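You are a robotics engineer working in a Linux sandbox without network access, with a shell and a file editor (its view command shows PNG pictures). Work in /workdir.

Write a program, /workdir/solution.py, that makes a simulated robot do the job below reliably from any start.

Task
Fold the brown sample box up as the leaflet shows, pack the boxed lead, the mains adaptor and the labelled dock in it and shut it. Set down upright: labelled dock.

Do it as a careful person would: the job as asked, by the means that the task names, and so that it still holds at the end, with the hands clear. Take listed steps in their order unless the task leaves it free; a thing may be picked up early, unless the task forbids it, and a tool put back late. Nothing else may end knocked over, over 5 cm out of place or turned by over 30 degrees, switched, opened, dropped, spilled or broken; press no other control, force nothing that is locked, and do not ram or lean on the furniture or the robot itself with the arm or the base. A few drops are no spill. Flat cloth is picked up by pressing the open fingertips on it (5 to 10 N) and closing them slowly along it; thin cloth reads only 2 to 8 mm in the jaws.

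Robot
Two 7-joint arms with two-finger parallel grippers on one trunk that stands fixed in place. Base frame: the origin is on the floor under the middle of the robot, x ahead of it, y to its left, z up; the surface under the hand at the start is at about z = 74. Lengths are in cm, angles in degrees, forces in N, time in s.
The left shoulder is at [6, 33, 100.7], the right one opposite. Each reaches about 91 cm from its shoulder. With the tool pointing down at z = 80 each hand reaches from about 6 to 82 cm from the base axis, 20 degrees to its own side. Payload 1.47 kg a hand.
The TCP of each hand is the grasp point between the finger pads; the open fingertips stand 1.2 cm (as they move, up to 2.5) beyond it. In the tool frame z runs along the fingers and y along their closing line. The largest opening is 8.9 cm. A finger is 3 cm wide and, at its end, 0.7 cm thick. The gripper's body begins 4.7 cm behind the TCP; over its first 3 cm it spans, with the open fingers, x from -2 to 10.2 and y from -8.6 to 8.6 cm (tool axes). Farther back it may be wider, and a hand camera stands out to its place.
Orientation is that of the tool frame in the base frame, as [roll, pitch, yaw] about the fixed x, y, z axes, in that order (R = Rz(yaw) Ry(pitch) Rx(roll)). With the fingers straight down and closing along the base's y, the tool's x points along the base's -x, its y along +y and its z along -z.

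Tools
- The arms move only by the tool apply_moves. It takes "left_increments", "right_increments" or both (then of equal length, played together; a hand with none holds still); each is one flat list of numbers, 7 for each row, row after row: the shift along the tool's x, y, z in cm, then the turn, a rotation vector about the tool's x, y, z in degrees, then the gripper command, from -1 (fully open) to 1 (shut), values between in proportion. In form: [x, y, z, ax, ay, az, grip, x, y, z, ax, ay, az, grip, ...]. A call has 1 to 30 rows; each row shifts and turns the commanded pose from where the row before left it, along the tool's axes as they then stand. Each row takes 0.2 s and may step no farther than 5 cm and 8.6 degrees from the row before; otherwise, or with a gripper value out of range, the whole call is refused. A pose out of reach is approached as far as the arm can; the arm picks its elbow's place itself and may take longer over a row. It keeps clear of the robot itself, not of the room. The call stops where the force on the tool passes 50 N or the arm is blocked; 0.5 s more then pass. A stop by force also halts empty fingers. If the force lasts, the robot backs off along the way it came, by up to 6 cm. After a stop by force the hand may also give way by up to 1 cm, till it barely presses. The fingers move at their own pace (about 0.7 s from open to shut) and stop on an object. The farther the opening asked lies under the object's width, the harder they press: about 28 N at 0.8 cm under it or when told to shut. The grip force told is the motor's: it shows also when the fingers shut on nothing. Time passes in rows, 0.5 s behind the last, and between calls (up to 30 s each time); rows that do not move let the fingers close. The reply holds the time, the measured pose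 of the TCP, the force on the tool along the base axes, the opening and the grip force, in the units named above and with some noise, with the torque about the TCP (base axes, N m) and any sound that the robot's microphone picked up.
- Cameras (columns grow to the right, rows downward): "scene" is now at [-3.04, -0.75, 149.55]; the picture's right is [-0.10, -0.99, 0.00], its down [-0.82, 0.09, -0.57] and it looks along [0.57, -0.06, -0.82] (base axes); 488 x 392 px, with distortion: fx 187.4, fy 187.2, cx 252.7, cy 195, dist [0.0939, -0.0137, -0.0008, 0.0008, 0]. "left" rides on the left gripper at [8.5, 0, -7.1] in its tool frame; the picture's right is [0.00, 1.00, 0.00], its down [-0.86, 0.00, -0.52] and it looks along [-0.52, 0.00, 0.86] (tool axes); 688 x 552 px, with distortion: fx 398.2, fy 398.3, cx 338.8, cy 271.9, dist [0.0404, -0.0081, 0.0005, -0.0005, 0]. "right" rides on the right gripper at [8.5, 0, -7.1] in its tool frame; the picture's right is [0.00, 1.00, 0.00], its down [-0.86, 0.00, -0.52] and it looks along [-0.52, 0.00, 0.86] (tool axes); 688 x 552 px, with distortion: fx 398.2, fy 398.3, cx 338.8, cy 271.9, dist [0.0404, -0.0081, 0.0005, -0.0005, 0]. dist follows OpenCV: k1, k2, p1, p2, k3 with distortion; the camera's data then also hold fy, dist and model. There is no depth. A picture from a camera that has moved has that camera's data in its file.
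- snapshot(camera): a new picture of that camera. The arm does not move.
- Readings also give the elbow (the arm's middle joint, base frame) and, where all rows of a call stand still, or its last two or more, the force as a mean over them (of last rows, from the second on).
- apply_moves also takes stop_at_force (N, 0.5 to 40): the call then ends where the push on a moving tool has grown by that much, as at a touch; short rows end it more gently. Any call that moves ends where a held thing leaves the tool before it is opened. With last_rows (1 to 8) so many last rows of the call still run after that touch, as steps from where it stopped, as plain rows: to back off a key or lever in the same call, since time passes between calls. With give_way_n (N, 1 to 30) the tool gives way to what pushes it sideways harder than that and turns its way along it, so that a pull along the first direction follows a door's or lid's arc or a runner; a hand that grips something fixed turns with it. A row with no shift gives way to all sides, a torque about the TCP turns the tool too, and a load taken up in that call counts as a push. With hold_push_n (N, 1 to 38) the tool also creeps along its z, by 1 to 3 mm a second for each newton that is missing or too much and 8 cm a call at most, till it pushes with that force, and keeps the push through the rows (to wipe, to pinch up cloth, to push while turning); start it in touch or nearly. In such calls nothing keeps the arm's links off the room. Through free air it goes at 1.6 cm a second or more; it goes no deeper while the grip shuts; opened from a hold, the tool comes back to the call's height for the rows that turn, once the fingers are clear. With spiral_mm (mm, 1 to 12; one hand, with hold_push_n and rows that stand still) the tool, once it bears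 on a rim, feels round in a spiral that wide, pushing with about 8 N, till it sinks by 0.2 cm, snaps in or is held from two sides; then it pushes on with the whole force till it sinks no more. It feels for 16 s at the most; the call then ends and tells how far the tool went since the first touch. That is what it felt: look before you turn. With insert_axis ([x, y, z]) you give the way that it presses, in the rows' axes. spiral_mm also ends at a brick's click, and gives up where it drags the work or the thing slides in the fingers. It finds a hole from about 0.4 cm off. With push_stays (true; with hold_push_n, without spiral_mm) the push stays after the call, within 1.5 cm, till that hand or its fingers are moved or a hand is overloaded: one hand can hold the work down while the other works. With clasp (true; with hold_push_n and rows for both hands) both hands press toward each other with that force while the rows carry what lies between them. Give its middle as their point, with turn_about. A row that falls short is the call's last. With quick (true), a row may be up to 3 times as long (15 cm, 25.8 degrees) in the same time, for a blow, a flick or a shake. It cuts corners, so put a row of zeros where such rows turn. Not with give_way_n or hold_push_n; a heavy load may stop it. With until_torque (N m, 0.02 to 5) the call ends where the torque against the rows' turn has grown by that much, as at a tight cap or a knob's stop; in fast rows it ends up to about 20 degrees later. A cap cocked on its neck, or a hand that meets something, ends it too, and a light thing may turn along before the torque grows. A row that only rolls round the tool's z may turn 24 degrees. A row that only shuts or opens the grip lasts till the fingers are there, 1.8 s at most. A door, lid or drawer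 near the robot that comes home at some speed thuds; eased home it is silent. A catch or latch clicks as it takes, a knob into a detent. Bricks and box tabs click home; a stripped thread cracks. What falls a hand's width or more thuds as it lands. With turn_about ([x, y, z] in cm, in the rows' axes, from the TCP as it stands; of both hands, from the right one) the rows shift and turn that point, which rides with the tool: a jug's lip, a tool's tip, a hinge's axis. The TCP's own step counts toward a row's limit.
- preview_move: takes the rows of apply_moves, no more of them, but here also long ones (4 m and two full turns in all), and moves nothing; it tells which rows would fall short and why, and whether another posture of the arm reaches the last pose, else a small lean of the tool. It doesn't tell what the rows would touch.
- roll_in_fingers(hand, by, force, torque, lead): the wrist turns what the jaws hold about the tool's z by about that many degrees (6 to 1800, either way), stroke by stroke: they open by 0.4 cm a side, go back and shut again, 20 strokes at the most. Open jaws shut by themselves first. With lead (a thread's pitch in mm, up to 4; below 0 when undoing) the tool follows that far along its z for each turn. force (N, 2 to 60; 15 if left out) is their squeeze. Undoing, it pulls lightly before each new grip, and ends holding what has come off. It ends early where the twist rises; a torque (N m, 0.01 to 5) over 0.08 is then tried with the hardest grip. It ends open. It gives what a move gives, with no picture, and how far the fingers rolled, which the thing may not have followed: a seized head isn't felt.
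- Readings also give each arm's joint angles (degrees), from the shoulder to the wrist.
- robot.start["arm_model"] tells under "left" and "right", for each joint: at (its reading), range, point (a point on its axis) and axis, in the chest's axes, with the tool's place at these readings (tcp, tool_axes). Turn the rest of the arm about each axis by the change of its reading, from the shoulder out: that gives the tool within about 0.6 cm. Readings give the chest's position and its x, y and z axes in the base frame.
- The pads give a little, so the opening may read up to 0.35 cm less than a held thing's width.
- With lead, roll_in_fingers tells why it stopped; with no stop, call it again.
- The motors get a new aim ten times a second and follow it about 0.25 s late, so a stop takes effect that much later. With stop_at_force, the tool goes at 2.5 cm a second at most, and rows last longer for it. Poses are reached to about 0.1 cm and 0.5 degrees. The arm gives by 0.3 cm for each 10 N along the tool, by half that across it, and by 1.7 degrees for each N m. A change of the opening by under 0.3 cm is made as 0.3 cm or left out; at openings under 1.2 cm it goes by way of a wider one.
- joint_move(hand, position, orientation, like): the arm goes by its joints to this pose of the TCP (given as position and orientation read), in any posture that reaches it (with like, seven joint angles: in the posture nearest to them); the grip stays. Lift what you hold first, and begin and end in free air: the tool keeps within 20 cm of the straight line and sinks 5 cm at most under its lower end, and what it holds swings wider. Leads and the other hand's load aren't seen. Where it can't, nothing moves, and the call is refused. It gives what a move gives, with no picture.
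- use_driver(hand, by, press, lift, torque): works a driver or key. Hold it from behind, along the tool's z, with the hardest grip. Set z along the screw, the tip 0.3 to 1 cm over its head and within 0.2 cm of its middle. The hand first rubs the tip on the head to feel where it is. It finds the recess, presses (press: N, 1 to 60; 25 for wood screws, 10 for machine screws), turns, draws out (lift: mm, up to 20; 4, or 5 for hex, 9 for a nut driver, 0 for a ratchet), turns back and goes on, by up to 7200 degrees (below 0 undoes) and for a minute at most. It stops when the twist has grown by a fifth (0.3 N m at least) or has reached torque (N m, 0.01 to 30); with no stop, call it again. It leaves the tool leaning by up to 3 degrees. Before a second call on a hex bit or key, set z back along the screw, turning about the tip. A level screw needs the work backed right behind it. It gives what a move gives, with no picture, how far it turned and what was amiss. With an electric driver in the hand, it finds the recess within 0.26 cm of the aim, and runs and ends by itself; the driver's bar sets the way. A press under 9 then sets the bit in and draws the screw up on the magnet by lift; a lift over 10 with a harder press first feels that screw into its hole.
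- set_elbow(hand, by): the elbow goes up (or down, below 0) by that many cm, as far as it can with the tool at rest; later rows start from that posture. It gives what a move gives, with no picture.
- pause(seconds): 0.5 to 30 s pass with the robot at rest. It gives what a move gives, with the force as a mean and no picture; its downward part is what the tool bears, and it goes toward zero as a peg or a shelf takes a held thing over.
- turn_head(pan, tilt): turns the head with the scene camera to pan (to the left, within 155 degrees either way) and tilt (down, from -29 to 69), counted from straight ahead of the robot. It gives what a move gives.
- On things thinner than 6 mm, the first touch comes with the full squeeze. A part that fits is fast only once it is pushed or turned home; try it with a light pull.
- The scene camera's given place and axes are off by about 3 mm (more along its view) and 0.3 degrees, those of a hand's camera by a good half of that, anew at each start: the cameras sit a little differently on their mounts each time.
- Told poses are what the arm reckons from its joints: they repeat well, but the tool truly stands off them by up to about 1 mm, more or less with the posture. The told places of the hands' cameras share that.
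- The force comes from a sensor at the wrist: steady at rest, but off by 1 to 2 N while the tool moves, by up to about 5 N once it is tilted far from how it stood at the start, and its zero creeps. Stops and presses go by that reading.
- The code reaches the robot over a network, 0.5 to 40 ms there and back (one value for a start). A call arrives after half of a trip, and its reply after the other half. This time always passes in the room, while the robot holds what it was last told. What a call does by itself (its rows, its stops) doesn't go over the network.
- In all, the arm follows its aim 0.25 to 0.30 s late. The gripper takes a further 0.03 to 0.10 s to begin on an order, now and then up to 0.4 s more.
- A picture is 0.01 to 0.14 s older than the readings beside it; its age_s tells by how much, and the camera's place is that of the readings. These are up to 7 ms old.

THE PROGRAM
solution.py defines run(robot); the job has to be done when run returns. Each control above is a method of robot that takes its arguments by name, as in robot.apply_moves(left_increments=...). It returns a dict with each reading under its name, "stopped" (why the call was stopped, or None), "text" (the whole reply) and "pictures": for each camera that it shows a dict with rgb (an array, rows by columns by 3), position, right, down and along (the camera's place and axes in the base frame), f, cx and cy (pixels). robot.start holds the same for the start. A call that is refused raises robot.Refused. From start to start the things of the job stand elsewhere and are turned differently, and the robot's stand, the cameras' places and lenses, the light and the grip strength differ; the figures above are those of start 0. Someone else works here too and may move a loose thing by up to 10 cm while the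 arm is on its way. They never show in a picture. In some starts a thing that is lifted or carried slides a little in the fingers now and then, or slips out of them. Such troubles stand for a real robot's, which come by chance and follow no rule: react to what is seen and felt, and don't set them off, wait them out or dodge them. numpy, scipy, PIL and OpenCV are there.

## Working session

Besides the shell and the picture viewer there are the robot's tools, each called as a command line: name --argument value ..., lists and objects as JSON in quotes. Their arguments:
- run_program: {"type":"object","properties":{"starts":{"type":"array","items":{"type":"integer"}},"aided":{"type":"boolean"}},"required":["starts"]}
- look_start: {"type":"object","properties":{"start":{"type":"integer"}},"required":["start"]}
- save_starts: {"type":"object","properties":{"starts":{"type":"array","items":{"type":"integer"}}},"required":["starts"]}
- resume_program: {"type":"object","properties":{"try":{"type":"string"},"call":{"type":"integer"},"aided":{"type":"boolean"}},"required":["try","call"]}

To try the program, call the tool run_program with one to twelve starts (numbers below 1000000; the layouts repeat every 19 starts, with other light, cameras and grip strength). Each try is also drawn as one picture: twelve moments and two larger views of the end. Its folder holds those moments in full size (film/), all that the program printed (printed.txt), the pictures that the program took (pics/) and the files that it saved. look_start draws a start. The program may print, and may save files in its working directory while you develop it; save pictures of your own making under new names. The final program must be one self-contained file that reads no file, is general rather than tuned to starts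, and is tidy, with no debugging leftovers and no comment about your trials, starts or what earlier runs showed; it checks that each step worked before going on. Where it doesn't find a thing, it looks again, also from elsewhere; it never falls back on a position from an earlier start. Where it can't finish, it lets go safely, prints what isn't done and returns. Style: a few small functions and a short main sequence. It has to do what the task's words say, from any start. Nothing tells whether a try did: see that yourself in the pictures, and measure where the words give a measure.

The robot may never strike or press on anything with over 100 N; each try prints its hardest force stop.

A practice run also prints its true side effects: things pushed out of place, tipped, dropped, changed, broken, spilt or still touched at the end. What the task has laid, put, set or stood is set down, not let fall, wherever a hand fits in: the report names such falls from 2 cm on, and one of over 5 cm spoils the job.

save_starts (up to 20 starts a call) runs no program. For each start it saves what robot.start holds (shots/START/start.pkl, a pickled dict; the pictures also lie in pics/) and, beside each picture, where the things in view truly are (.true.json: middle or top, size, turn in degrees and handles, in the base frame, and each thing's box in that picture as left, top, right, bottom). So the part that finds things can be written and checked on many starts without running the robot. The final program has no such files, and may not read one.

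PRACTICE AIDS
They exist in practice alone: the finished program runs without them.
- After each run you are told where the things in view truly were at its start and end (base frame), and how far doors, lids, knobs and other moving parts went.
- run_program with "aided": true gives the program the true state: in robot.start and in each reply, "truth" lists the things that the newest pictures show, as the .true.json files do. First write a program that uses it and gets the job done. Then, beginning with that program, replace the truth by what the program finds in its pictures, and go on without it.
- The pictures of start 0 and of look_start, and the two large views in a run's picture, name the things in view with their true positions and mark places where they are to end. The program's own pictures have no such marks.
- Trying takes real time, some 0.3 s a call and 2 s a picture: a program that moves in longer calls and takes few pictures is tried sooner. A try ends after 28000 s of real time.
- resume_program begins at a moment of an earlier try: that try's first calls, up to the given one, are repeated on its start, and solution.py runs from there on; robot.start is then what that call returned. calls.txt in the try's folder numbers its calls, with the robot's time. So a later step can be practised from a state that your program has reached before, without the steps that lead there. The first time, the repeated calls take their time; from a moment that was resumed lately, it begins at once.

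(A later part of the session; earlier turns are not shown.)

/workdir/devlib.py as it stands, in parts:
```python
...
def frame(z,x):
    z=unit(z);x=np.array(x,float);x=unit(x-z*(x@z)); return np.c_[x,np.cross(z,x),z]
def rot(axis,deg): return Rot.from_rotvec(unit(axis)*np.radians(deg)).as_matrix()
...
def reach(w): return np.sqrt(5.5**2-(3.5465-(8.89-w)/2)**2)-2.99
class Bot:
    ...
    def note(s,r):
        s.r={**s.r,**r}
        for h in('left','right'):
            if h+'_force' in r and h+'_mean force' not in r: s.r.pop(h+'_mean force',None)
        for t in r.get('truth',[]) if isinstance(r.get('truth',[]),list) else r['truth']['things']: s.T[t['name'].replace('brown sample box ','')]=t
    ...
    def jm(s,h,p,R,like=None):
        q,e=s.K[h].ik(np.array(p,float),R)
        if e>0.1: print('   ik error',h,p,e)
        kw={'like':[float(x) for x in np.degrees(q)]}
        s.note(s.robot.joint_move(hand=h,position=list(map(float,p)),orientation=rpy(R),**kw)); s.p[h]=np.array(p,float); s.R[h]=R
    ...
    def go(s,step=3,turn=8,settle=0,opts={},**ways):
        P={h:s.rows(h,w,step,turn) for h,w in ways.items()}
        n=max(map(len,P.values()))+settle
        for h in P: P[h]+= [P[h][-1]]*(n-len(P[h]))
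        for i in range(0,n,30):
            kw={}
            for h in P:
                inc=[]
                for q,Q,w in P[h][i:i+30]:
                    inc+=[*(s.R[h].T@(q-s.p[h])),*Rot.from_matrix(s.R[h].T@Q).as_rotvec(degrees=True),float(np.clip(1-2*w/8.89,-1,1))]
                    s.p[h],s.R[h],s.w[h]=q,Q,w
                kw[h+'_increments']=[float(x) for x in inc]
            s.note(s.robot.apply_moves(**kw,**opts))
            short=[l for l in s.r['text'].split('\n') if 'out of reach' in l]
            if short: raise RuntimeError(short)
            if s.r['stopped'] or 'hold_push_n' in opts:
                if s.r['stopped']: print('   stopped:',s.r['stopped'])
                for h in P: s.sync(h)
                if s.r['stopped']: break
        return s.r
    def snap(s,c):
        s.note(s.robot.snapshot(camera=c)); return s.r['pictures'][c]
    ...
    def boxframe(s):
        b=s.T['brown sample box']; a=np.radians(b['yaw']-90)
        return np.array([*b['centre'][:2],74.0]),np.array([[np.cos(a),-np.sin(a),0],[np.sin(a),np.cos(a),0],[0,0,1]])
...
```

resume_program --try "010_start4" --call 7 --aided true

```text
start 4: the program ran to its end; ended at 46 s after 9 calls; force stops 0; side effects: sample box is still touched; picture: runs/011_start4/film.png
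truly, at the start (base frame, cm): brown sample box middle [47.7, 21.6, 74.1], turned -176.0 degrees; boxed lead middle [46.5, -40.1, 75.4], turned -144.0 degrees; brown sample box inside top [47.7, 21.4, 74.3], turned -176.0 degrees; mains adaptor middle [41.9, -33.3, 75.7], turned -149.0 degrees; labelled dock middle [37.1, -26.3, 76.8], turned -142.0 degrees; brown sample box lid middle [49.3, -1.5, 74.1], turned to 0.0 degrees (shut 90.0, open 0.0); yellow tray middle [41.9, -33.3, 74.6], turned -146.0 degrees; brown sample box back wall middle [48.5, 9.8, 74.1], turned to -0.0 degrees (shut 90.0, open 0.0); brown sample box right lid wing middle [36.2, -2.8, 74.1], turned to 0.0 degrees (shut 90.0, open 0.0); brown sample box right back ear middle [34.2, 9.4, 74.1], turned to 0.0 degrees (shut 90.0, open 0.0); brown sample box lid flap middle [50.1, -12.3, 74.1], turned to -0.0 degrees (shut 90.0, open 0.0); brown sample box left lid wing middle [62.5, -0.9, 74.1], turned to 0.0 degrees (shut 90.0, open 0.0); brown sample box left back ear middle [62.8, 11.4, 74.1], turned to 0.0 degrees (shut 90.0, open 0.0); brown sample box right side middle [33.4, 20.6, 74.1], turned to 0.0 degrees (shut 90.0, open 0.0); polishing cloth middle [74.4, -42.8, 76.2], its own corners [[74.2, -40.5, 74.3], [64.8, -43.6, 74.1], [76.6, -39.5, 79.1], [85.9, -44.0, 74.1]], 19% lying open; box leaflet middle [77.3, 12.2, 87.3], turned -90.0 degrees
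truly, at the end (base frame, cm): brown sample box middle [49.3, 22.1, 74.1], turned -176.0 degrees; brown sample box inside top [49.3, 21.9, 74.3], turned -176.0 degrees; labelled dock middle [37.1, -26.3, 76.8], turned -142.0 degrees; brown sample box right side middle [35.0, 21.2, 74.2], turned to 0.4 degrees (shut 90.0, open 0.0); brown sample box front wall middle [48.6, 33.9, 74.2], turned to 0.0 degrees (shut 90.0, open 0.0); brown sample box back wall middle [50.0, 10.3, 74.2], turned to 0.0 degrees (shut 90.0, open 0.0); brown sample box right back ear middle [35.7, 9.9, 74.2], turned to 0.1 degrees (shut 90.0, open 0.0); brown sample box wall top middle [48.3, 37.3, 74.2], turned to -0.0 degrees (shut 90.0, open 0.0); brown sample box right front ear middle [34.3, 32.4, 74.2], turned to 0.0 degrees (shut 90.0, open 0.0); brown sample box left side middle [63.6, 22.9, 74.2], turned to 0.0 degrees (shut 90.0, open 0.0); brown sample box inner wall middle [48.1, 40.8, 74.2], turned to -0.0 degrees (shut 90.0, open 0.0); brown sample box left front ear middle [62.9, 34.2, 74.2], turned to 0.0 degrees (shut 90.0, open 0.0); brown sample box left back ear middle [64.3, 11.7, 74.2], turned to 0.0 degrees (shut 90.0, open 0.0); brown sample box lid middle [50.7, -1.0, 74.2], turned to -0.0 degrees (shut 90.0, open 0.0); brown sample box right lid wing middle [37.6, -2.2, 74.2], turned to 0.0 degrees (shut 90.0, open 0.0); brown sample box left lid wing middle [63.9, -0.6, 74.2], turned to 0.0 degrees (shut 90.0, open 0.0)
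truly, parts that move: brown sample box lid turns from 90 (shut) to 0 (open) degrees: 0 at the start, 0 to 0 on the way, -0 at the end; brown sample box back wall turns from 90 (shut) to 0 (open) degrees: -0 at the start, -0 to -0 on the way, 0 at the end; brown sample box right lid wing turns from 90 (shut) to 0 (open) degrees: 0 at the start, 0 to 0 on the way, 0 at the end; brown sample box right back ear turns from 90 (shut) to 0 (open) degrees: 0 at the start, 0 to 0.1 on the way, 0.1 at the end; brown sample box lid flap turns from 90 (shut) to 0 (open) degrees: -0 at the start, -0 to -0 on the way, -0 at the end; brown sample box left lid wing turns from 90 (shut) to 0 (open) degrees: 0 at the start, 0 to 0 on the way, 0 at the end; brown sample box left back ear turns from 90 (shut) to 0 (open) degrees: 0 at the start, 0 to 0 on the way, 0 at the end; brown sample box right side turns from 90 (shut) to 0 (open) degrees: 0 at the start, 0 to 15.5 on the way, 0.4 at the end
  push [16.26  0.03] F [17.91 12.65] f,c [-12.25  17.91] rs -0.0 [-1.01  0.1 ]
  10 [16.03  0.38] F [10.31 -0.2 ] f,c [ 1.17 10.27] rs 3.2 [-1.21  0.1 ]
  20 [15.93  1.15] F [10.44 -0.7 ] f,c [ 2.93 10.08] rs 10.2 [-1.31  0.1 ]
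  30 [15.68  1.7 ] F [12.49 -0.1 ] f,c [ 3.82 11.9 ] rs 15.5 [-1.31  0.1 ]
  40 [14.48  2.7 ] F [-0.03 -0.1 ] f,c [ 0.5  -0.04] rs 0.4 [-1.42  0.1 ]
  50 [13.93  3.29] F [0.17 0.4 ] f,c [0.   0.17] rs 0.4 [-1.42  0.1 ]
  60 [13.35  3.73] F [-0.01  0.1 ] f,c [ 0.3  -0.02] rs 0.4 [-1.42  0.1 ]
  off [18.94  4.86] F [-0.1   0.34] f,c [ 0.06 -0.1 ] rs 0.4 [-1.42  0.1 ]
  later [18.94  4.86] F [-0.22  0.5 ] f,c [-0.1  -0.22] rs 0.4 [-1.42  0.1 ]
```

```bash
cd /workdir
cat > exp.py <<'E'
def run(robot):
    b=Bot(robot); o,B=b.boxframe()
    U,V,Z=B.T
    P=lambda u,v,z:o+B@np.array([u,v,z],float)
    R=rot(U,-5)@frame(-Z,U); w=4.5
    loc=np.array([1.4,np.sign(R[:,1]@V)*w/2,reach(w)]); off=R@loc
    def show(tag):
        q=B.T@(np.array(b.r['left_position'])+b.R['left']@loc-o)
        F=B.T@np.array(b.r.get('left_mean force',b.r['left_force'])); a=b.T['right side']['now']; t=np.radians(a)
        print(' ',tag,q[1:],'F',F[1:],'f,c',np.array([F[1]*np.sin(t)-(F[2]-.4)*np.cos(t),F[1]*np.cos(t)+(F[2]-.4)*np.sin(t)]),'rs',a,(B.T@(b.T['brown sample box']['centre']-o))[1:])
    b.go(left=[(b.p['left']+3*Z,b.R['left'],0),(P(2,18.3,3)-off,R,w),(P(2,18.3,0.6)-off,R,w)],settle=3)
    b.go(left=[(P(2,18.3,-1)-off,R,w)],step=0.1,opts={'stop_at_force':2}); show('table')
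    z=(b.p['left']+off-o)[2]-0.05
    b.go(left=[(P(2,16.3,z)-off,R,w)],settle=2,step=0.3); show('push')
    b.go(left=[(P(2,16.2,1.2)-off,R,w)],settle=2,step=0.3); show('lift')
    R2=rot(V,-15)@R; print(R2@loc-R2@(loc*[-1,1,1]))
    b.go(left=[(P(2,16.2,1.2)-R2@loc,R2,w)],settle=2,step=0.3,turn=3); show('roll')
    for a,lean,r in [(22,0,5.2),(30,10,5.2),(40,20,5.2),(50,25,5.0),(60,25,4.8),(75,25,4.5)]:
        t=np.radians(a); Q=rot(U,-lean)@R2
        b.go(left=[(P(2,11.15+r*np.cos(t),r*np.sin(t))-Q@loc,Q,w)],step=0.3,turn=3,settle=1); show(a)
    b.snap('scene')
    b.go(left=[(P(2,19,3)-Q@loc,Q,w)],step=1,settle=3); show('off')
    b.note(robot.pause(seconds=10)); show('later')
E
cat devlib.py kin.py exp.py > solution.py
```

```text
(no output)
```

resume_program --try "010_start4" --call 7 --aided true

```text
start 4: the program crashed; ended at 43 s after 13 calls; force stops 0; side effects: sample box is still touched; picture: runs/012_start4/film.png
truly, at the start (base frame, cm): brown sample box middle [47.7, 21.6, 74.1], turned -176.0 degrees; boxed lead middle [46.5, -40.1, 75.4], turned -144.0 degrees; brown sample box inside top [47.7, 21.4, 74.3], turned -176.0 degrees; mains adaptor middle [41.9, -33.3, 75.7], turned -149.0 degrees; labelled dock middle [37.1, -26.3, 76.8], turned -142.0 degrees; brown sample box lid middle [49.3, -1.5, 74.1], turned to 0.0 degrees (shut 90.0, open 0.0); yellow tray middle [41.9, -33.3, 74.6], turned -146.0 degrees; brown sample box back wall middle [48.5, 9.8, 74.1], turned to -0.0 degrees (shut 90.0, open 0.0); brown sample box right lid wing middle [36.2, -2.8, 74.1], turned to 0.0 degrees (shut 90.0, open 0.0); brown sample box right back ear middle [34.2, 9.4, 74.1], turned to 0.0 degrees (shut 90.0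, open 0.0); brown sample box lid flap middle [50.1, -12.3, 74.1], turned to -0.0 degrees (shut 90.0, open 0.0); brown sample box left lid wing middle [62.5, -0.9, 74.1], turned to 0.0 degrees (shut 90.0, open 0.0); brown sample box left back ear middle [62.8, 11.4, 74.1], turned to 0.0 degrees (shut 90.0, open 0.0); brown sample box right side middle [33.4, 20.6, 74.1], turned to 0.0 degrees (shut 90.0, open 0.0); polishing cloth middle [74.4, -42.8, 76.2], its own corners [[74.2, -40.5, 74.3], [64.8, -43.6, 74.1], [76.6, -39.5, 79.1], [85.9, -44.0, 74.1]], 19% lying open; box leaflet middle [77.3, 12.2, 87.3], turned -90.0 degrees
truly, at the end (base frame, cm): brown sample box middle [49.1, 22.0, 74.1], turned -176.0 degrees; brown sample box inside top [49.1, 21.9, 74.3], turned -176.0 degrees; labelled dock middle [37.1, -26.3, 76.8], turned -142.0 degrees; brown sample box right side middle [34.8, 21.1, 74.2], turned to 0.0 degrees (shut 90.0, open 0.0); brown sample box front wall middle [48.3, 33.8, 74.2], turned to 0.0 degrees (shut 90.0, open 0.0); brown sample box right back ear middle [35.5, 9.8, 74.2], turned to 0.0 degrees (shut 90.0, open 0.0); brown sample box back wall middle [49.8, 10.2, 74.2], turned to 0.0 degrees (shut 90.0, open 0.0); brown sample box right front ear middle [34.0, 32.3, 74.2], turned to 0.0 degrees (shut 90.0, open 0.0); brown sample box wall top middle [48.0, 37.3, 74.2], turned to -0.0 degrees (shut 90.0, open 0.0); brown sample box left side middle [63.3, 23.0, 74.2], turned to 0.0 degrees (shut 90.0, open 0.0); brown sample box inner wall middle [47.8, 40.7, 74.2], turned to -0.0 degrees (shut 90.0, open 0.0); brown sample box left front ear middle [62.6, 34.2, 74.2], turned to 0.0 degrees (shut 90.0, open 0.0); brown sample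 box lid middle [50.6, -1.1, 74.2], turned to -0.0 degrees (shut 90.0, open 0.0); brown sample box right lid wing middle [37.5, -2.3, 74.2], turned to 0.0 degrees (shut 90.0, open 0.0); box leaflet middle [77.3, 12.2, 87.3], turned -90.0 degrees; brown sample box lid flap middle [51.3, -11.9, 74.1], turned to 0.0 degrees (shut 90.0, open 0.0)
truly, parts that move: brown sample box lid turns from 90 (shut) to 0 (open) degrees: 0 at the start, 0 to 0 on the way, -0 at the end; brown sample box back wall turns from 90 (shut) to 0 (open) degrees: -0 at the start, -0 to -0 on the way, 0 at the end; brown sample box right lid wing turns from 90 (shut) to 0 (open) degrees: 0 at the start, 0 to 0 on the way, 0 at the end; brown sample box right back ear turns from 90 (shut) to 0 (open) degrees: 0 at the start, 0 to 0 on the way, 0 at the end; brown sample box lid flap turns from 90 (shut) to 0 (open) degrees: -0 at the start, -0 to -0 on the way, 0 at the end; brown sample box left lid wing turns from 90 (shut) to 0 (open) degrees: 0 at the start, 0 to 0 on the way, 0 at the end; brown sample box left back ear turns from 90 (shut) to 0 (open) degrees: 0 at the start, 0 to 0 on the way, 0 at the end; brown sample box right side turns from 90 (shut) to 0 (open) degrees: 0 at the start, 0 to 13.2 on the way, 0 at the end
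   stopped: stopped in row 8 (left hand): the force on the tool changed by as much as was asked; the commanded pose now lies on the row's line, as far along as the tool got
  table [18.34  0.09] F [0.08 0.6 ] f,c [-0.2   0.08] rs 0.0 [0.  0.1]
  push [16.86 -0.01] F [13.77 10.87] f,c [-10.47  13.77] rs -0.0 [-0.31  0.1 ]
  lift [16.57  0.99] F [ 7.47 -1.07] f,c [2.56 7.17] rs 8.5 [-0.61  0.1 ]
[-0.19  2.7   0.72]
  roll [16.61  0.99] F [8.35 0.16] f,c [0.55 8.34] rs 2.1 [-0.71  0.1 ]
  22 [16.47  1.65] F [ 9.62 -0.2 ] f,c [1.97 9.44] rs 8.2 [-0.71  0.1 ]
  30 [16.14  2.24] F [10.56 -0.9 ] f,c [3.68 9.98] rs 13.2 [-1.01  0.1 ]
  40 [15.1   3.31] F [0.17 0.1 ] f,c [0.3  0.17] rs 0.0 [-1.21  0.1 ]
  50 [14.35  3.76] F [-0.13  0.1 ] f,c [ 0.3  -0.13] rs 0.0 [-1.21  0.1 ]
  60 [13.52  4.15] F [0.09 0.1 ] f,c [0.3  0.09] rs 0.0 [-1.21  0.1 ]
  75 [12.29  4.33] F [0.29 0.2 ] f,c [0.2  0.29] rs 0.0 [-1.21  0.1 ]
Traceback (most recent call last):
  File "solution.py", line 117, in run
    b.go(left=[(P(2,19,3)-Q@loc,Q,w)],step=1,settle=3); show('off')
    ~~~~^^^^^^^^^^^^^^^^^^^^^^^^^^^^^^^^^^^^^^^^^^^^^^
  File "solution.py", line 49, in go
    if short: raise RuntimeError(short)
              ^^^^^^^^^^^^^^^^^^^^^^^^^
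RuntimeError: ["left hand out of reach, approached as far as the arm can: row 4 (row 4: the arm would meet the robot's body; short by 1.0 cm and 0.0 degrees)"]
```

```bash
cd /workdir; cat > exp.py <<'E'
def run(robot):
    b=Bot(robot); o,B=b.boxframe()
    U,V,Z=B.T
    P=lambda u,v,z:o+B@np.array([u,v,z],float)
    R0=frame(-Z,U); w=0; sg=-np.sign(R0[:,1]@V)
    A=np.array([1.5,sg*0.6,reach(w)]); Bc=A*[-1,1,1]
    loc=A
    def show(tag):
        q=B.T@(np.array(b.r['left_position'])+b.R['left']@loc-o)
        F=B.T@np.array(b.r.get('left_mean force',b.r['left_force'])); a=b.T['right side']['now']; t=np.radians(a)
        print(' ',tag,q[1:],'F',F[1:],'f,c',np.array([F[1]*np.sin(t)-(F[2]-.4)*np.cos(t),F[1]*np.cos(t)+(F[2]-.4)*np.sin(t)]),'rs',a,(B.T@(b.T['brown sample box']['centre']-o))[1:])
    def to(p,R,**k): b.go(left=[(P(*p)-R@loc,R,w)],**{'settle':2,'step':0.3,'turn':4,**k})
    R=rot(Z,-8)@R0; print(B.T@R@(Bc-A))
    b.go(left=[(b.p['left']+1*Z,b.R['left'],0),(P(1,18.3,0.6)-R@loc,R,w)],settle=3)
    to((1,18.3,-1),R,step=0.1,opts={'stop_at_force':2}); show('table')
    z=(b.p['left']+R@loc-o)[2]-0.05
    to((1,16.2,z),R); show('push')
    to((1,16.1,1.1),R); show('lift')
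    R=rot(Z,-8)@rot(V,-15)@R0; print(B.T@R@(Bc-A))
    to((1,16.1,1.1),R); show('roll')
    R=rot(Z,8)@rot(V,-15)@R0
    to((1,16.3,1.1),R); show('yaw')
    loc=Bc; q=B.T@(b.p['left']+R@loc-o); print(q)
    for a in [20,30,40,50,60,75,90]:
        t=np.radians(a); r=5.0
        to((q[0],11.15+r*np.cos(t)+0.15,r*np.sin(t)-0.6),R); show(a)
    b.snap('scene')
    to((q[0],17,4),R,step=1); show('off')
    b.note(robot.pause(seconds=10)); show('later')
E
cat devlib.py kin.py exp.py > solution.py
```

```text
(no output)
```

resume_program --try "010_start4" --call 7 --aided true

```text
start 4: the program ran to its end; ended at 59 s after 16 calls; force stops 0; side effects: sample box is still touched; picture: runs/013_start4/film.png
truly, at the start (base frame, cm): brown sample box middle [47.7, 21.6, 74.1], turned -176.0 degrees; boxed lead middle [46.5, -40.1, 75.4], turned -144.0 degrees; brown sample box inside top [47.7, 21.4, 74.3], turned -176.0 degrees; mains adaptor middle [41.9, -33.3, 75.7], turned -149.0 degrees; labelled dock middle [37.1, -26.3, 76.8], turned -142.0 degrees; brown sample box lid middle [49.3, -1.5, 74.1], turned to 0.0 degrees (shut 90.0, open 0.0); yellow tray middle [41.9, -33.3, 74.6], turned -146.0 degrees; brown sample box back wall middle [48.5, 9.8, 74.1], turned to -0.0 degrees (shut 90.0, open 0.0); brown sample box right lid wing middle [36.2, -2.8, 74.1], turned to 0.0 degrees (shut 90.0, open 0.0); brown sample box right back ear middle [34.2, 9.4, 74.1], turned to 0.0 degrees (shut 90.0, open 0.0); brown sample box lid flap middle [50.1, -12.3, 74.1], turned to -0.0 degrees (shut 90.0, open 0.0); brown sample box left lid wing middle [62.5, -0.9, 74.1], turned to 0.0 degrees (shut 90.0, open 0.0); brown sample box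 left back ear middle [62.8, 11.4, 74.1], turned to 0.0 degrees (shut 90.0, open 0.0); brown sample box right side middle [33.4, 20.6, 74.1], turned to 0.0 degrees (shut 90.0, open 0.0); polishing cloth middle [74.4, -42.8, 76.2], its own corners [[74.2, -40.5, 74.3], [64.8, -43.6, 74.1], [76.6, -39.5, 79.1], [85.9, -44.0, 74.1]], 19% lying open; box leaflet middle [77.3, 12.2, 87.3], turned -90.0 degrees
truly, at the end (base frame, cm): brown sample box middle [48.7, 22.0, 74.1], turned -176.0 degrees; brown sample box inside top [48.7, 21.8, 74.3], turned -176.0 degrees; labelled dock middle [37.1, -26.3, 76.8], turned -142.0 degrees; brown sample box right side middle [34.4, 21.1, 74.1], turned to 0.0 degrees (shut 90.0, open 0.0); brown sample box front wall middle [48.0, 33.8, 74.2], turned to 0.0 degrees (shut 90.0, open 0.0); brown sample box back wall middle [49.4, 10.2, 74.1], turned to 0.0 degrees (shut 90.0, open 0.0); brown sample box right back ear middle [35.1, 9.9, 74.2], turned to 0.0 degrees (shut 90.0, open 0.0); brown sample box wall top middle [47.7, 37.3, 74.2], turned to -0.0 degrees (shut 90.0, open 0.0); brown sample box left side middle [63.0, 22.9, 74.2], turned to 0.0 degrees (shut 90.0, open 0.0); brown sample box right front ear middle [33.7, 32.4, 74.2], turned to 0.0 degrees (shut 90.0, open 0.0); brown sample box inner wall middle [47.5, 40.7, 74.2], turned to -0.0 degrees (shut 90.0, open 0.0); brown sample box left front ear middle [62.3, 34.1, 74.2], turned to 0.0 degrees (shut 90.0, open 0.0); brown sample box lid middle [50.1, -1.1, 74.1], turned to -0.0 degrees (shut 90.0, open 0.0); brown sample box right lid wing middle [37.0, -2.3, 74.2], turned to 0.0 degrees (shut 90.0, open 0.0); box leaflet middle [77.3, 12.2, 87.3], turned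 -90.0 degrees; brown sample box lid flap middle [50.8, -11.9, 74.1], turned to 0.0 degrees (shut 90.0, open 0.0)
truly, parts that move: brown sample box lid turns from 90 (shut) to 0 (open) degrees: 0 at the start, 0 to 0 on the way, -0 at the end; brown sample box back wall turns from 90 (shut) to 0 (open) degrees: -0 at the start, -0 to -0 on the way, 0 at the end; brown sample box right lid wing turns from 90 (shut) to 0 (open) degrees: 0 at the start, 0 to 0 on the way, 0 at the end; brown sample box right back ear turns from 90 (shut) to 0 (open) degrees: 0 at the start, 0 to 0 on the way, 0 at the end; brown sample box lid flap turns from 90 (shut) to 0 (open) degrees: -0 at the start, -0 to -0 on the way, 0 at the end; brown sample box left lid wing turns from 90 (shut) to 0 (open) degrees: 0 at the start, 0 to 0 on the way, 0 at the end; brown sample box left back ear turns from 90 (shut) to 0 (open) degrees: 0 at the start, 0 to 0 on the way, 0 at the end; brown sample box right side turns from 90 (shut) to 0 (open) degrees: 0 at the start, 0 to 7 on the way, 0 at the end
[-2.97  0.42  0.  ]
   stopped: stopped in row 8 (left hand): the force on the tool changed by as much as was asked; the commanded pose now lies on the row's line, as far along as the tool got
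  table [18.37  0.03] F [0.09 0.5 ] f,c [-0.1   0.09] rs 0.0 [0.  0.1]
  push [16.72  0.02] F [16.04 11.96] f,c [-11.56  16.04] rs -0.0 [-0.41  0.1 ]
  lift [16.45  0.79] F [ 7.78 -0.74] f,c [2.08 7.58] rs 7.0 [-0.71  0.1 ]
[-2.87  0.4  -0.78]
  roll [16.01  1.09] F [-0.27  1.36] f,c [-0.96 -0.27] rs -0.0 [-0.81  0.1 ]
  yaw [16.21  1.08] F [0.22 1.84] f,c [-1.44  0.22] rs -0.0 [-0.81  0.1 ]
[-1.87 15.9   0.32]
  20 [15.88  0.99] F [-0.11  0.11] f,c [ 0.29 -0.11] rs -0.0 [-0.81  0.1 ]
  30 [15.74  1.47] F [-0.15  0.16] f,c [ 0.24 -0.15] rs 0.0 [-0.81  0.1 ]
  40 [15.75  1.47] F [-0.15  0.22] f,c [ 0.18 -0.15] rs 0.0 [-0.81  0.1 ]
  50 [15.75  1.47] F [-0.13  0.25] f,c [ 0.15 -0.13] rs 0.0 [-0.81  0.1 ]
  60 [15.75  1.47] F [-0.15  0.25] f,c [ 0.15 -0.15] rs 0.0 [-0.81  0.1 ]
  75 [15.75  1.47] F [-0.12  0.27] f,c [ 0.13 -0.12] rs 0.0 [-0.81  0.1 ]
  90 [15.75  1.47] F [-0.09  0.23] f,c [ 0.17 -0.09] rs 0.0 [-0.81  0.1 ]
  off [21.37  1.04] F [0.35 0.46] f,c [-0.06  0.35] rs 0.0 [-0.81  0.1 ]
  later [21.37  1.04] F [0.19 0.35] f,c [0.05 0.19] rs 0.0 [-0.81  0.1 ]
```

```bash
cd /workdir; python3 - <<'E'
s=open('devlib.py').read()
s=s.replace("""            short=[l for l in s.r['text'].split('\\n') if 'out of reach' in l]
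            if short: raise RuntimeError(short)
""","""            odd=[l for l in s.r['text'].split('\\n') if not l.startswith(('t:','left_','right_','chest','head','stopped','STOPPED')) and 'joints allow' not in l and 'as much as was asked' not in l]
            if odd: print('   !!',odd)
            if any('out of reach' in l for l in odd): raise RuntimeError('short')
""")
s=s.replace("if s.r['stopped']: print(","if s.r['stopped'] and 'as much as was asked' not in s.r['stopped']: print(")
open('devlib.py','w').write(s)
E
cat > exp.py <<'E'
def run(robot):
    b=Bot(robot); o,B=b.boxframe()
    U,V,Z=B.T
    P=lambda u,v,z:o+B@np.array([u,v,z],float)
    RH=frame(-Z+0.25*U,-U); w=0
    b.jm('left',P(10,17,25),frame(-Z,U))
    b.jm('right',P(-8,0,20),RH)
    offh=RH@np.array([1.6,0,reach(w)])
    b.go(right=[(P(0,-3,6)-offh,RH,w),(P(0,-3,1)-offh,RH,w)],settle=2)
    b.go(right=[(P(0,-3,-1)-offh,RH,w)],step=0.15,opts={'stop_at_force':3})
    b.go(right=[(b.p['right'],RH,w)],settle=5,opts={'hold_push_n':30,'push_stays':True,'insert_axis':[float(x) for x in RH.T@-Z]})
    for face,yaw in [('back',8),('pad',8),('back',25)]:
        o=b.boxframe()[0]
        R0=frame(-Z,U); w=0; sg=-np.sign(R0[:,1]@V)
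        loc=np.array([1.5,sg*0.6,reach(w)])
        if face=='pad': R0=rot(U,-5)@R0; w=4.5; loc=np.array([1.5,-sg*w/2,reach(w)])
        def show(tag):
            q=B.T@(np.array(b.r['left_position'])+b.R['left']@loc-o)
            F=B.T@np.array(b.r.get('left_mean force',b.r['left_force'])); a=b.T['right side']['now']; t=np.radians(a)
            print(' ',tag,q[1:],'F',F.round(1),'rs',a,round(6.35*np.sin(t),2))
        def to(p,R,**k): b.go(left=[(P(*p)-R@loc,R,w)],**{'settle':1,'step':0.3,'turn':4,**k})
        R=rot(Z,-yaw)@R0; print(face,yaw)
        b.go(left=[(b.p['left']+2*Z+V,b.R['left'],0),(P(0,18.3,3)-R@loc,R,w),(P(0,18.3,0.6)-R@loc,R,w)],settle=3)
        to((0,18.3,-1),R,step=0.1,opts={'stop_at_force':2})
        z=(b.p['left']+R@loc-o)[2]-0.05
        to((0,16.4,z),R)
        to((0,16.3,0.9),R); show('lift')
        for k in (3,6,9,12):
            R=rot(Z,-yaw)@rot(V,-k)@R0; to((0,16.3,0.9),R); show(k)
        R=rot(Z,8)@rot(V,-12)@R0
        to((0,16.7,0.9),R); show('yaw')
        if b.T['right side']['now']<2: continue
        to((0,16.4,2.0),R); show('up')
        to((0,15.9,3.0),R); show('up')
        if b.T['right side']['now']>5: break
E
cat devlib.py kin.py exp.py > solution.py
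```

```text
(no output)
```

run_program --starts '[7]' --aided true

```text
start 7: the program crashed; ended at 13 s after 3 calls; force stops 0; side effects: none; picture: runs/014_start7/film.png
truly, at the start (base frame, cm): brown sample box middle [53.5, 25.0, 74.1], turned 178.0 degrees; boxed lead middle [59.9, -33.2, 75.4], turned -141.0 degrees; brown sample box inside top [53.4, 24.8, 74.3], turned 178.0 degrees; mains adaptor middle [55.0, -26.6, 75.7], turned -146.0 degrees; labelled dock middle [49.9, -19.8, 76.8], turned -139.0 degrees; brown sample box right back ear middle [38.8, 14.1, 74.1], turned to 0.0 degrees (shut 90.0, open 0.0); brown sample box right side middle [39.1, 25.4, 74.1], turned to 0.0 degrees (shut 90.0, open 0.0); brown sample box back wall middle [53.1, 13.2, 74.1], turned to -0.0 degrees (shut 90.0, open 0.0); yellow tray middle [55.0, -26.6, 74.6], turned -143.0 degrees; brown sample box right front ear middle [39.5, 36.6, 74.1], turned to -0.0 degrees (shut 90.0, open 0.0); brown sample box right lid wing middle [39.7, 1.8, 74.1], turned to 0.0 degrees (shut 90.0, open 0.0); brown sample box lid flap middle [52.5, -9.0, 74.1], turned to -0.0 degrees (shut 90.0, open 0.0); brown sample box lid middle [52.8, 1.9, 74.1], turned to 0.0 degrees (shut 90.0, open 0.0); brown sample box front wall middle [53.8, 36.8, 74.1], turned to -0.0 degrees (shut 90.0, open 0.0); brown sample box wall top middle [53.9, 40.3, 74.1], turned to -0.0 degrees (shut 90.0, open 0.0); brown sample box left back ear middle [67.4, 13.3, 74.1], turned to 0.0 degrees (shut 90.0, open 0.0)
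truly, at the end (base frame, cm): brown sample box middle [53.5, 25.0, 74.1], turned 178.0 degrees; boxed lead middle [59.9, -33.2, 75.4], turned -141.0 degrees; brown sample box inside top [53.4, 24.8, 74.3], turned 178.0 degrees; labelled dock middle [49.9, -19.8, 76.8], turned -139.0 degrees; brown sample box left side middle [67.8, 24.6, 74.1], turned to 0.0 degrees (shut 90.0, open 0.0); brown sample box front wall middle [53.8, 36.8, 74.1], turned to -0.0 degrees (shut 90.0, open 0.0); brown sample box back wall middle [53.1, 13.2, 74.1], turned to -0.0 degrees (shut 90.0, open 0.0); brown sample box wall top middle [53.9, 40.3, 74.1], turned to -0.0 degrees (shut 90.0, open 0.0); brown sample box left front ear middle [68.1, 35.9, 74.1], turned to -0.0 degrees (shut 90.0, open 0.0); brown sample box left back ear middle [67.4, 13.3, 74.1], turned to 0.0 degrees (shut 90.0, open 0.0); brown sample box right side middle [39.1, 25.4, 74.1], turned to 0.0 degrees (shut 90.0, open 0.0); brown sample box inner wall middle [54.0, 43.7, 74.1], turned to -0.0 degrees (shut 90.0, open 0.0); brown sample box right front ear middle [39.5, 36.6, 74.1], turned to -0.0 degrees (shut 90.0, open 0.0); brown sample box right back ear middle [38.8, 14.1, 74.1], turned to 0.0 degrees (shut 90.0, open 0.0); brown sample box lid middle [52.8, 1.9, 74.1], turned to 0.0 degrees (shut 90.0, open 0.0); brown sample box left lid wing middle [65.9, 1.1, 74.1], turned to 0.0 degrees (shut 90.0, open 0.0)
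truly, parts that move: brown sample box right back ear turns from 90 (shut) to 0 (open) degrees: 0 at the start, 0 to 0 on the way, 0 at the end; brown sample box right side turns from 90 (shut) to 0 (open) degrees: 0 at the start, 0 to 0 on the way, 0 at the end; brown sample box back wall turns from 90 (shut) to 0 (open) degrees: -0 at the start, -0 to -0 on the way, -0 at the end; brown sample box right front ear turns from 90 (shut) to 0 (open) degrees: -0 at the start, -0 to -0 on the way, -0 at the end; brown sample box right lid wing turns from 90 (shut) to 0 (open) degrees: 0 at the start, 0 to 0 on the way, 0 at the end; brown sample box lid flap turns from 90 (shut) to 0 (open) degrees: -0 at the start, -0 to -0 on the way, -0 at the end; brown sample box lid turns from 90 (shut) to 0 (open) degrees: 0 at the start, 0 to 0 on the way, 0 at the end; brown sample box front wall turns from 90 (shut) to 0 (open) degrees: -0 at the start, -0 to -0 on the way, -0 at the end
   !! ['right hand out of reach, approached as far as the arm can: row 5 (row 5: the arm is stretched; short by 1.4 cm and 0.0 degrees)']
Traceback (most recent call last):
  File "solution.py", line 105, in run
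    b.go(right=[(P(0,-3,6)-offh,RH,w),(P(0,-3,1)-offh,RH,w)],settle=2)
    ~~~~^^^^^^^^^^^^^^^^^^^^^^^^^^^^^^^^^^^^^^^^^^^^^^^^^^^^^^^^^^^^^^
  File "solution.py", line 50, in go
    if any('out of reach' in l for l in odd): raise RuntimeError('short')
                                              ^^^^^^^^^^^^^^^^^^^^^^^^^^^
RuntimeError: short
```

run_program --starts '[4]' --aided true

```text
start 4: the program ran to its end; ended at 46 s after 25 calls; force stops 0; side effects: sample box is still touched; sample box right side is still touched; picture: runs/015_start4/film.png
truly, at the start (base frame, cm): brown sample box middle [47.7, 21.6, 74.1], turned -176.0 degrees; boxed lead middle [46.5, -40.1, 75.4], turned -144.0 degrees; brown sample box inside top [47.7, 21.4, 74.3], turned -176.0 degrees; mains adaptor middle [41.9, -33.3, 75.7], turned -149.0 degrees; labelled dock middle [37.1, -26.3, 76.8], turned -142.0 degrees; brown sample box lid middle [49.3, -1.5, 74.1], turned to 0.0 degrees (shut 90.0, open 0.0); yellow tray middle [41.9, -33.3, 74.6], turned -146.0 degrees; brown sample box back wall middle [48.5, 9.8, 74.1], turned to -0.0 degrees (shut 90.0, open 0.0); brown sample box right lid wing middle [36.2, -2.8, 74.1], turned to 0.0 degrees (shut 90.0, open 0.0); brown sample box right back ear middle [34.2, 9.4, 74.1], turned to 0.0 degrees (shut 90.0, open 0.0); brown sample box lid flap middle [50.1, -12.3, 74.1], turned to -0.0 degrees (shut 90.0, open 0.0); brown sample box left lid wing middle [62.5, -0.9, 74.1], turned to 0.0 degrees (shut 90.0, open 0.0); brown sample box left back ear middle [62.8, 11.4, 74.1], turned to 0.0 degrees (shut 90.0, open 0.0); brown sample box right side middle [33.4, 20.6, 74.1], turned to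 0.0 degrees (shut 90.0, open 0.0); polishing cloth middle [74.4, -42.8, 76.2], its own corners [[74.2, -40.5, 74.3], [64.8, -43.6, 74.1], [76.6, -39.5, 79.1], [85.9, -44.0, 74.1]], 19% lying open; box leaflet middle [77.3, 12.2, 87.3], turned -90.0 degrees
truly, at the end (base frame, cm): brown sample box middle [49.0, 22.2, 74.1], turned -176.0 degrees; boxed lead middle [46.5, -40.1, 75.4], turned -144.0 degrees; brown sample box inside top [49.0, 22.0, 74.3], turned -176.0 degrees; labelled dock middle [37.1, -26.3, 76.8], turned -142.0 degrees; brown sample box right side middle [35.0, 21.2, 75.5], turned to 25.0 degrees (shut 90.0, open 0.0); brown sample box right back ear middle [35.8, 10.0, 75.5], turned to 0.0 degrees (shut 90.0, open 0.0); brown sample box front wall middle [48.2, 34.0, 74.2], turned to 0.0 degrees (shut 90.0, open 0.0); brown sample box left side middle [63.3, 23.1, 74.2], turned to 0.0 degrees (shut 90.0, open 0.0); brown sample box back wall middle [49.8, 10.4, 74.1], turned to 0.0 degrees (shut 90.0, open 0.0); brown sample box right front ear middle [34.2, 32.5, 75.5], turned to 0.0 degrees (shut 90.0, open 0.0); brown sample box wall top middle [47.9, 37.4, 74.2], turned to -0.0 degrees (shut 90.0, open 0.0); brown sample box left front ear middle [62.5, 34.4, 74.2], turned to 0.0 degrees (shut 90.0, open 0.0); brown sample box left back ear middle [64.0, 11.9, 74.2], turned to 0.1 degrees (shut 90.0, open 0.0); brown sample box inner wall middle [47.7, 40.9, 74.2], turned to -0.0 degrees (shut 90.0, open 0.0); brown sample box right lid wing middle [37.4, -2.2, 74.2], turned to 0.0 degrees (shut 90.0, open 0.0); brown sample box lid middle [50.5, -0.9, 74.2], turned to -0.0 degrees (shut 90.0, open 0.0)
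truly, parts that move: brown sample box lid turns from 90 (shut) to 0 (open) degrees: 0 at the start, 0 to 0 on the way, -0 at the end; brown sample box back wall turns from 90 (shut) to 0 (open) degrees: -0 at the start, -0 to -0 on the way, 0 at the end; brown sample box right lid wing turns from 90 (shut) to 0 (open) degrees: 0 at the start, 0 to 0 on the way, 0 at the end; brown sample box right back ear turns from 90 (shut) to 0 (open) degrees: 0 at the start, 0 to 0 on the way, 0 at the end; brown sample box lid flap turns from 90 (shut) to 0 (open) degrees: -0 at the start, -0 to -0 on the way, -0 at the end; brown sample box left lid wing turns from 90 (shut) to 0 (open) degrees: 0 at the start, 0 to 0 on the way, 0 at the end; brown sample box left back ear turns from 90 (shut) to 0 (open) degrees: 0 at the start, 0 to 0.1 on the way, 0.1 at the end; brown sample box right side turns from 90 (shut) to 0 (open) degrees: 0 at the start, 0 to 25 on the way, 25 at the end
back 8
  lift [16.72  0.64] F [ 1.2  7.4 -0.5] rs 5.7 0.63
  3 [16.67  0.61] F [0.1 8.8 0.3] rs 5.1 0.56
  6 [16.69  0.62] F [ 3.5  6.8 -0.5] rs 5.4 0.6
  9 [16.7   0.64] F [-0.   8.2 -0.4] rs 5.1 0.56
  12 [16.33  0.89] F [0.5 2.2 1.1] rs -0.0 -0.0
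  yaw [16.67  0.92] F [0.4 0.5 2.9] rs -0.0 -0.0
pad 8
  lift [16.92  0.56] F [-1.3 10.2 -0.3] rs 5.0 0.55
  3 [16.9   0.59] F [-0.1 10.4 -0.3] rs 5.2 0.58
  6 [16.91  0.65] F [ 0.8  9.2 -0.3] rs 5.7 0.63
  9 [16.88  0.65] F [0.5 9.5 0.1] rs 5.5 0.61
  12 [16.88  0.69] F [ 1.6 10.8  1.6] rs 6.0 0.66
   stopped: stopped in row 3 (left hand): the held thing left the tool; the commanded pose is now the measured one
  yaw [17.11  0.72] F [0.2 0.9 0.5] rs 5.8 0.64
  up [16.94  1.74] F [-1.5 11.1 -0.6] rs 15.1 1.65
  up [16.53  2.74] F [-0.1 14.3  2.4] rs 25.0 2.68
```

```bash
cd /workdir
cat > exp.py <<'E'
def run(robot):
    b=Bot(robot); o,B=b.boxframe()
    U,V,Z=B.T
    P=lambda u,v,z:o+B@np.array([u,v,z],float)
    R0=frame(-Z,U); sg=-np.sign(R0[:,1]@V); w=4.5; b.w['left']=w
    loc=np.array([0,-sg*w/2,reach(w)]); R=b.R['left']
    def show(tag,n='right side'):
        q=B.T@(np.array(b.r['left_position'])+b.R['left']@loc-o)
        F=B.T@np.array(b.r.get('left_mean force',b.r['left_force'])); a=b.T['right side']['now']; t=np.radians(a)
        print(' ',tag,q,'F',F.round(1),'f',round(F[1]*np.sin(t)-(F[2]-.4)*np.cos(t),1),'rs',a,'ear',b.T['right front ear']['now'],b.T['right back ear']['now'])
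    def to(p,R,**k): b.go(left=[(P(*p)-R@loc,R,w)],**{'settle':1,'step':0.5,'turn':4,**k})
    for a in (40,55,70):
        t=np.radians(a); to((0,11.15+5.3*np.cos(t),5.3*np.sin(t)-0.5),R); show(a)
    to((0,17.5,3),R,step=1); show('off')
    to((0,17.5,9),R,step=2)
    w=0; R=R0; loc=np.array([0,sg*0.6,reach(w)])
    to((3,17.5,9),R,step=2,settle=4); to((3,17.5,3.5),R,step=2)
    for a in (90,100,110,120):
        t=np.radians(a)
        to((3,11.15+0.15+4.5/np.tan(t),4.5),R,settle=2); show(a)
        to((3,14,4.5),R,step=1,settle=2); show('off')
    b.note(robot.pause(seconds=20)); show('later')
    to((13,13.5,2.5),R,step=1)
    for tgt in (60,90,110,130):
        for a in range(0,tgt+1,10):
            t=np.radians(a); Q=rot(Z,-min(a,60))@R0
            b.go(left=[(P(8.15+4.5*np.cos(t),11.3-4.5*np.sin(t),2.5)-Q@loc,Q,0)],step=1,turn=8) if a>=tgt-30 or tgt==60 else None
        show(tgt)
        t=np.radians(tgt-45); to((8.15+4.5*np.cos(t),11.3-4.5*np.sin(t),2.5),Q,step=1,settle=2); show('off')
    b.snap('scene'); b.snap('left')
E
cat devlib.py kin.py exp.py > solution.py
```

```text
(no output)
```

resume_program --try "015_start4" --call 25 --aided true

```text
start 4: the program crashed; ended at 50 s after 3 calls; force stops 0; side effects: sample box is still touched; sample box right side is still touched; picture: runs/016_start4/film.png
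truly, at the start (base frame, cm): brown sample box middle [47.7, 21.6, 74.1], turned -176.0 degrees; boxed lead middle [46.5, -40.1, 75.4], turned -144.0 degrees; brown sample box inside top [47.7, 21.4, 74.3], turned -176.0 degrees; mains adaptor middle [41.9, -33.3, 75.7], turned -149.0 degrees; labelled dock middle [37.1, -26.3, 76.8], turned -142.0 degrees; brown sample box lid middle [49.3, -1.5, 74.1], turned to 0.0 degrees (shut 90.0, open 0.0); yellow tray middle [41.9, -33.3, 74.6], turned -146.0 degrees; brown sample box back wall middle [48.5, 9.8, 74.1], turned to -0.0 degrees (shut 90.0, open 0.0); brown sample box right lid wing middle [36.2, -2.8, 74.1], turned to 0.0 degrees (shut 90.0, open 0.0); brown sample box right back ear middle [34.2, 9.4, 74.1], turned to 0.0 degrees (shut 90.0, open 0.0); brown sample box lid flap middle [50.1, -12.3, 74.1], turned to -0.0 degrees (shut 90.0, open 0.0); brown sample box left lid wing middle [62.5, -0.9, 74.1], turned to 0.0 degrees (shut 90.0, open 0.0); brown sample box left back ear middle [62.8, 11.4, 74.1], turned to 0.0 degrees (shut 90.0, open 0.0); brown sample box right side middle [33.4, 20.6, 74.1], turned to 0.0 degrees (shut 90.0, open 0.0); polishing cloth middle [74.4, -42.8, 76.2], its own corners [[74.2, -40.5, 74.3], [64.8, -43.6, 74.1], [76.6, -39.5, 79.1], [85.9, -44.0, 74.1]], 19% lying open; box leaflet middle [77.3, 12.2, 87.3], turned -90.0 degrees
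truly, at the end (base frame, cm): brown sample box middle [50.2, 22.6, 74.1], turned -178.0 degrees; boxed lead middle [46.5, -40.1, 75.4], turned -144.0 degrees; brown sample box inside top [50.2, 22.4, 74.3], turned -178.0 degrees; labelled dock middle [37.1, -26.3, 76.8], turned -142.0 degrees; brown sample box right side middle [37.1, 22.2, 76.7], turned to 52.7 degrees (shut 90.0, open 0.0); brown sample box right back ear middle [37.5, 10.9, 76.7], turned to 0.0 degrees (shut 90.0, open 0.0); brown sample box front wall middle [49.8, 34.4, 74.2], turned to 0.0 degrees (shut 90.0, open 0.0); brown sample box back wall middle [50.5, 10.7, 74.1], turned to 0.0 degrees (shut 90.0, open 0.0); brown sample box left side middle [64.5, 23.0, 74.2], turned to 0.0 degrees (shut 90.0, open 0.0); brown sample box right front ear middle [36.8, 33.4, 76.7], turned to 0.0 degrees (shut 90.0, open 0.0); brown sample box wall top middle [49.7, 37.9, 74.2], turned to -0.0 degrees (shut 90.0, open 0.0); brown sample box left front ear middle [64.1, 34.3, 74.2], turned to 0.1 degrees (shut 90.0, open 0.0); brown sample box left back ear middle [64.8, 11.7, 74.2], turned to 0.1 degrees (shut 90.0, open 0.0); brown sample box inner wall middle [49.6, 41.3, 74.2], turned to -0.0 degrees (shut 90.0, open 0.0); brown sample box right lid wing middle [37.7, -1.3, 74.2], turned to 0.0 degrees (shut 90.0, open 0.0); brown sample box lid middle [50.9, -0.6, 74.1], turned to -0.0 degrees (shut 90.0, open 0.0)
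truly, parts that move: brown sample box lid turns from 90 (shut) to 0 (open) degrees: 0 at the start, 0 to 0 on the way, -0 at the end; brown sample box back wall turns from 90 (shut) to 0 (open) degrees: -0 at the start, -0 to -0 on the way, 0 at the end; brown sample box right lid wing turns from 90 (shut) to 0 (open) degrees: 0 at the start, 0 to 0 on the way, 0 at the end; brown sample box right back ear turns from 90 (shut) to 0 (open) degrees: 0 at the start, 0 to 0 on the way, 0 at the end; brown sample box lid flap turns from 90 (shut) to 0 (open) degrees: -0 at the start, -0 to -0 on the way, -0 at the end; brown sample box left lid wing turns from 90 (shut) to 0 (open) degrees: 0 at the start, 0 to 0 on the way, 0 at the end; brown sample box left back ear turns from 90 (shut) to 0 (open) degrees: 0 at the start, 0 to 0.1 on the way, 0.1 at the end; brown sample box right side turns from 90 (shut) to 0 (open) degrees: 0 at the start, 0 to 52.7 on the way, 52.7 at the end
  40 [-0.39 15.3   3.13] F [-6.7 18.4  6.9] f 4.4 rs 32.5 ear 0.0 0.0
  55 [-0.14 14.02  3.96] F [-1.8  6.2  2.3] f 3.8 rs 52.4 ear 0.0 0.0
   !! ['left hand out of reach, approached as far as the arm can: row 1 (row 1: the arm would meet the other arm; short by 0.5 cm and 0.0 degrees)']
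Traceback (most recent call last):
  File "solution.py", line 109, in run
    t=np.radians(a); to((0,11.15+5.3*np.cos(t),5.3*np.sin(t)-0.5),R); show(a)
                     ~~^^^^^^^^^^^^^^^^^^^^^^^^^^^^^^^^^^^^^^^^^^^^^
  File "solution.py", line 107, in to
    def to(p,R,**k): b.go(left=[(P(*p)-R@loc,R,w)],**{'settle':1,'step':0.5,'turn':4,**k})
                     ~~~~^^^^^^^^^^^^^^^^^^^^^^^^^^^^^^^^^^^^^^^^^^^^^^^^^^^^^^^^^^^^^^^^^
  File "solution.py", line 50, in go
    if any('out of reach' in l for l in odd): raise RuntimeError('short')
                                              ^^^^^^^^^^^^^^^^^^^^^^^^^^^
RuntimeError: short
```

```bash
cd /workdir
cat > ops.py <<'E'
X,Y,Z=np.eye(3)
DOWN=-Z
class Job(Bot):
    def locate(s):
        s.o,s.B=s.boxframe()
    def hand(s,e): return 'left' if e*s.B[1,0]>0 else 'right'
    def W(s,p,R,w,loc=(0,0,0)):
        """waypoint: the point loc (from the middle of the fingertips, tool axes) at p, in box axes"""
        Q=s.B@R
        return s.o+s.B@np.array(p,float)-Q@(np.array(loc,float)+[0,0,reach(w)]),Q,w
    def tip(s,h,loc=(0,0,0)):
        Q=Rot.from_euler('xyz',s.r[h+'_orientation'],degrees=True).as_matrix()
        return s.B.T@(s.r[h+'_position']+Q@(np.array(loc,float)+[0,0,reach(max(0,s.r[h+'_opening']))])-s.o)
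    def F(s,h): return s.B.T@np.array(s.r.get(h+'_mean force',s.r[h+'_force']))
    def mv(s,h,*way,**k): return s.go(**{h:list(way)},**k)
    def log(s,tag,h=None,loc=(0,0,0)):
        t=s.r.get('truth',[])
        a=' '.join(sorted(f"{''.join(w[0] for w in x['name'].split()[3:])}={x['now']:.0f}" for x in t if 'now' in x and abs(x['now'])>0.7))
        b=s.T['brown sample box']; d=s.B.T@(b['centre']-s.o)
        print(tag,'' if h is None else f"{s.tip(h,loc).round(1)} F{s.F(h).round(0)}",a,d.round(1),b['yaw'],b['tilt'] or '')
    def hold(s,e,u=5,v=0,lean=30,force=28,jump=True):
        h=s.hand(e); R=rot(Y,e*lean)@frame(DOWN,e*X); loc=(1.6,0,0)
        if jump: s.jm(h,*s.W((e*(u+3),v,14),R,0,loc)[:2])
        s.mv(h,s.W((e*u,v,8),R,0,loc),s.W((e*u,v,1),R,0,loc),settle=2)
        s.mv(h,s.W((e*u,v,-1),R,0,loc),step=0.2,opts={'stop_at_force':3})
        s.mv(h,(s.p[h],s.R[h],0),settle=5,opts={'hold_push_n':force,'push_stays':True,'insert_axis':[float(x) for x in s.R[h].T@DOWN]})
    def up(s,h,z=14):
        p=s.p[h].copy(); p[2]=74+z
        s.mv(h,(p,s.R[h],s.w[h]))
E
cat > exp.py <<'E'
def side(b,e,s,over):
    h=b.hand(e); w=4.5; u=e*3
    R=rot(X,-s*5)@frame(DOWN,e*X); loc=(0,np.sign(R[1,1]*s)*w/2,0)
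    W=lambda v,z,uu=u:b.W((uu,s*v,z),R,w,loc)
    b.jm(h,*W(17,13,e*8)[:2])
    b.mv(h,W(18.3,8),W(18.3,0.8),settle=2)
    b.mv(h,W(18.3,-0.1),step=0.3,settle=1); b.log('table',h,loc)
    b.mv(h,W(16.2,-0.1),step=0.4,settle=1); b.log('push',h,loc)
    arc=lambda a,r:W(11.15+r*np.cos(np.radians(a)),r*np.sin(np.radians(a)))
    for a in (10,20,30,45,60):
        b.mv(h,arc(a,5.05),step=0.3,settle=1); b.log(a,h,loc)
    for o in over:
        b.mv(h,W(11.3,4.3),W(11.3-4.2*np.tan(np.radians(o)),4.3),step=0.5,settle=2); b.log(o,h,loc)
        b.mv(h,W(13.3,4.3),step=1,settle=2); b.log('off',h,loc)
    b.up(h)
def run(robot):
    b=Job(robot); b.locate()
    b.jm('left',*b.W((12,0,22),frame(DOWN,X),0)[:2])
    b.hold(-1)
    side(b,1,1,[0,15,25]); b.locate()
    side(b,1,-1,[20,30])
    b.note(robot.pause(seconds=25)); b.log('later')
    b.snap('scene')
E
cat devlib.py kin.py ops.py exp.py > solution.py
```

```text
(no output)
```

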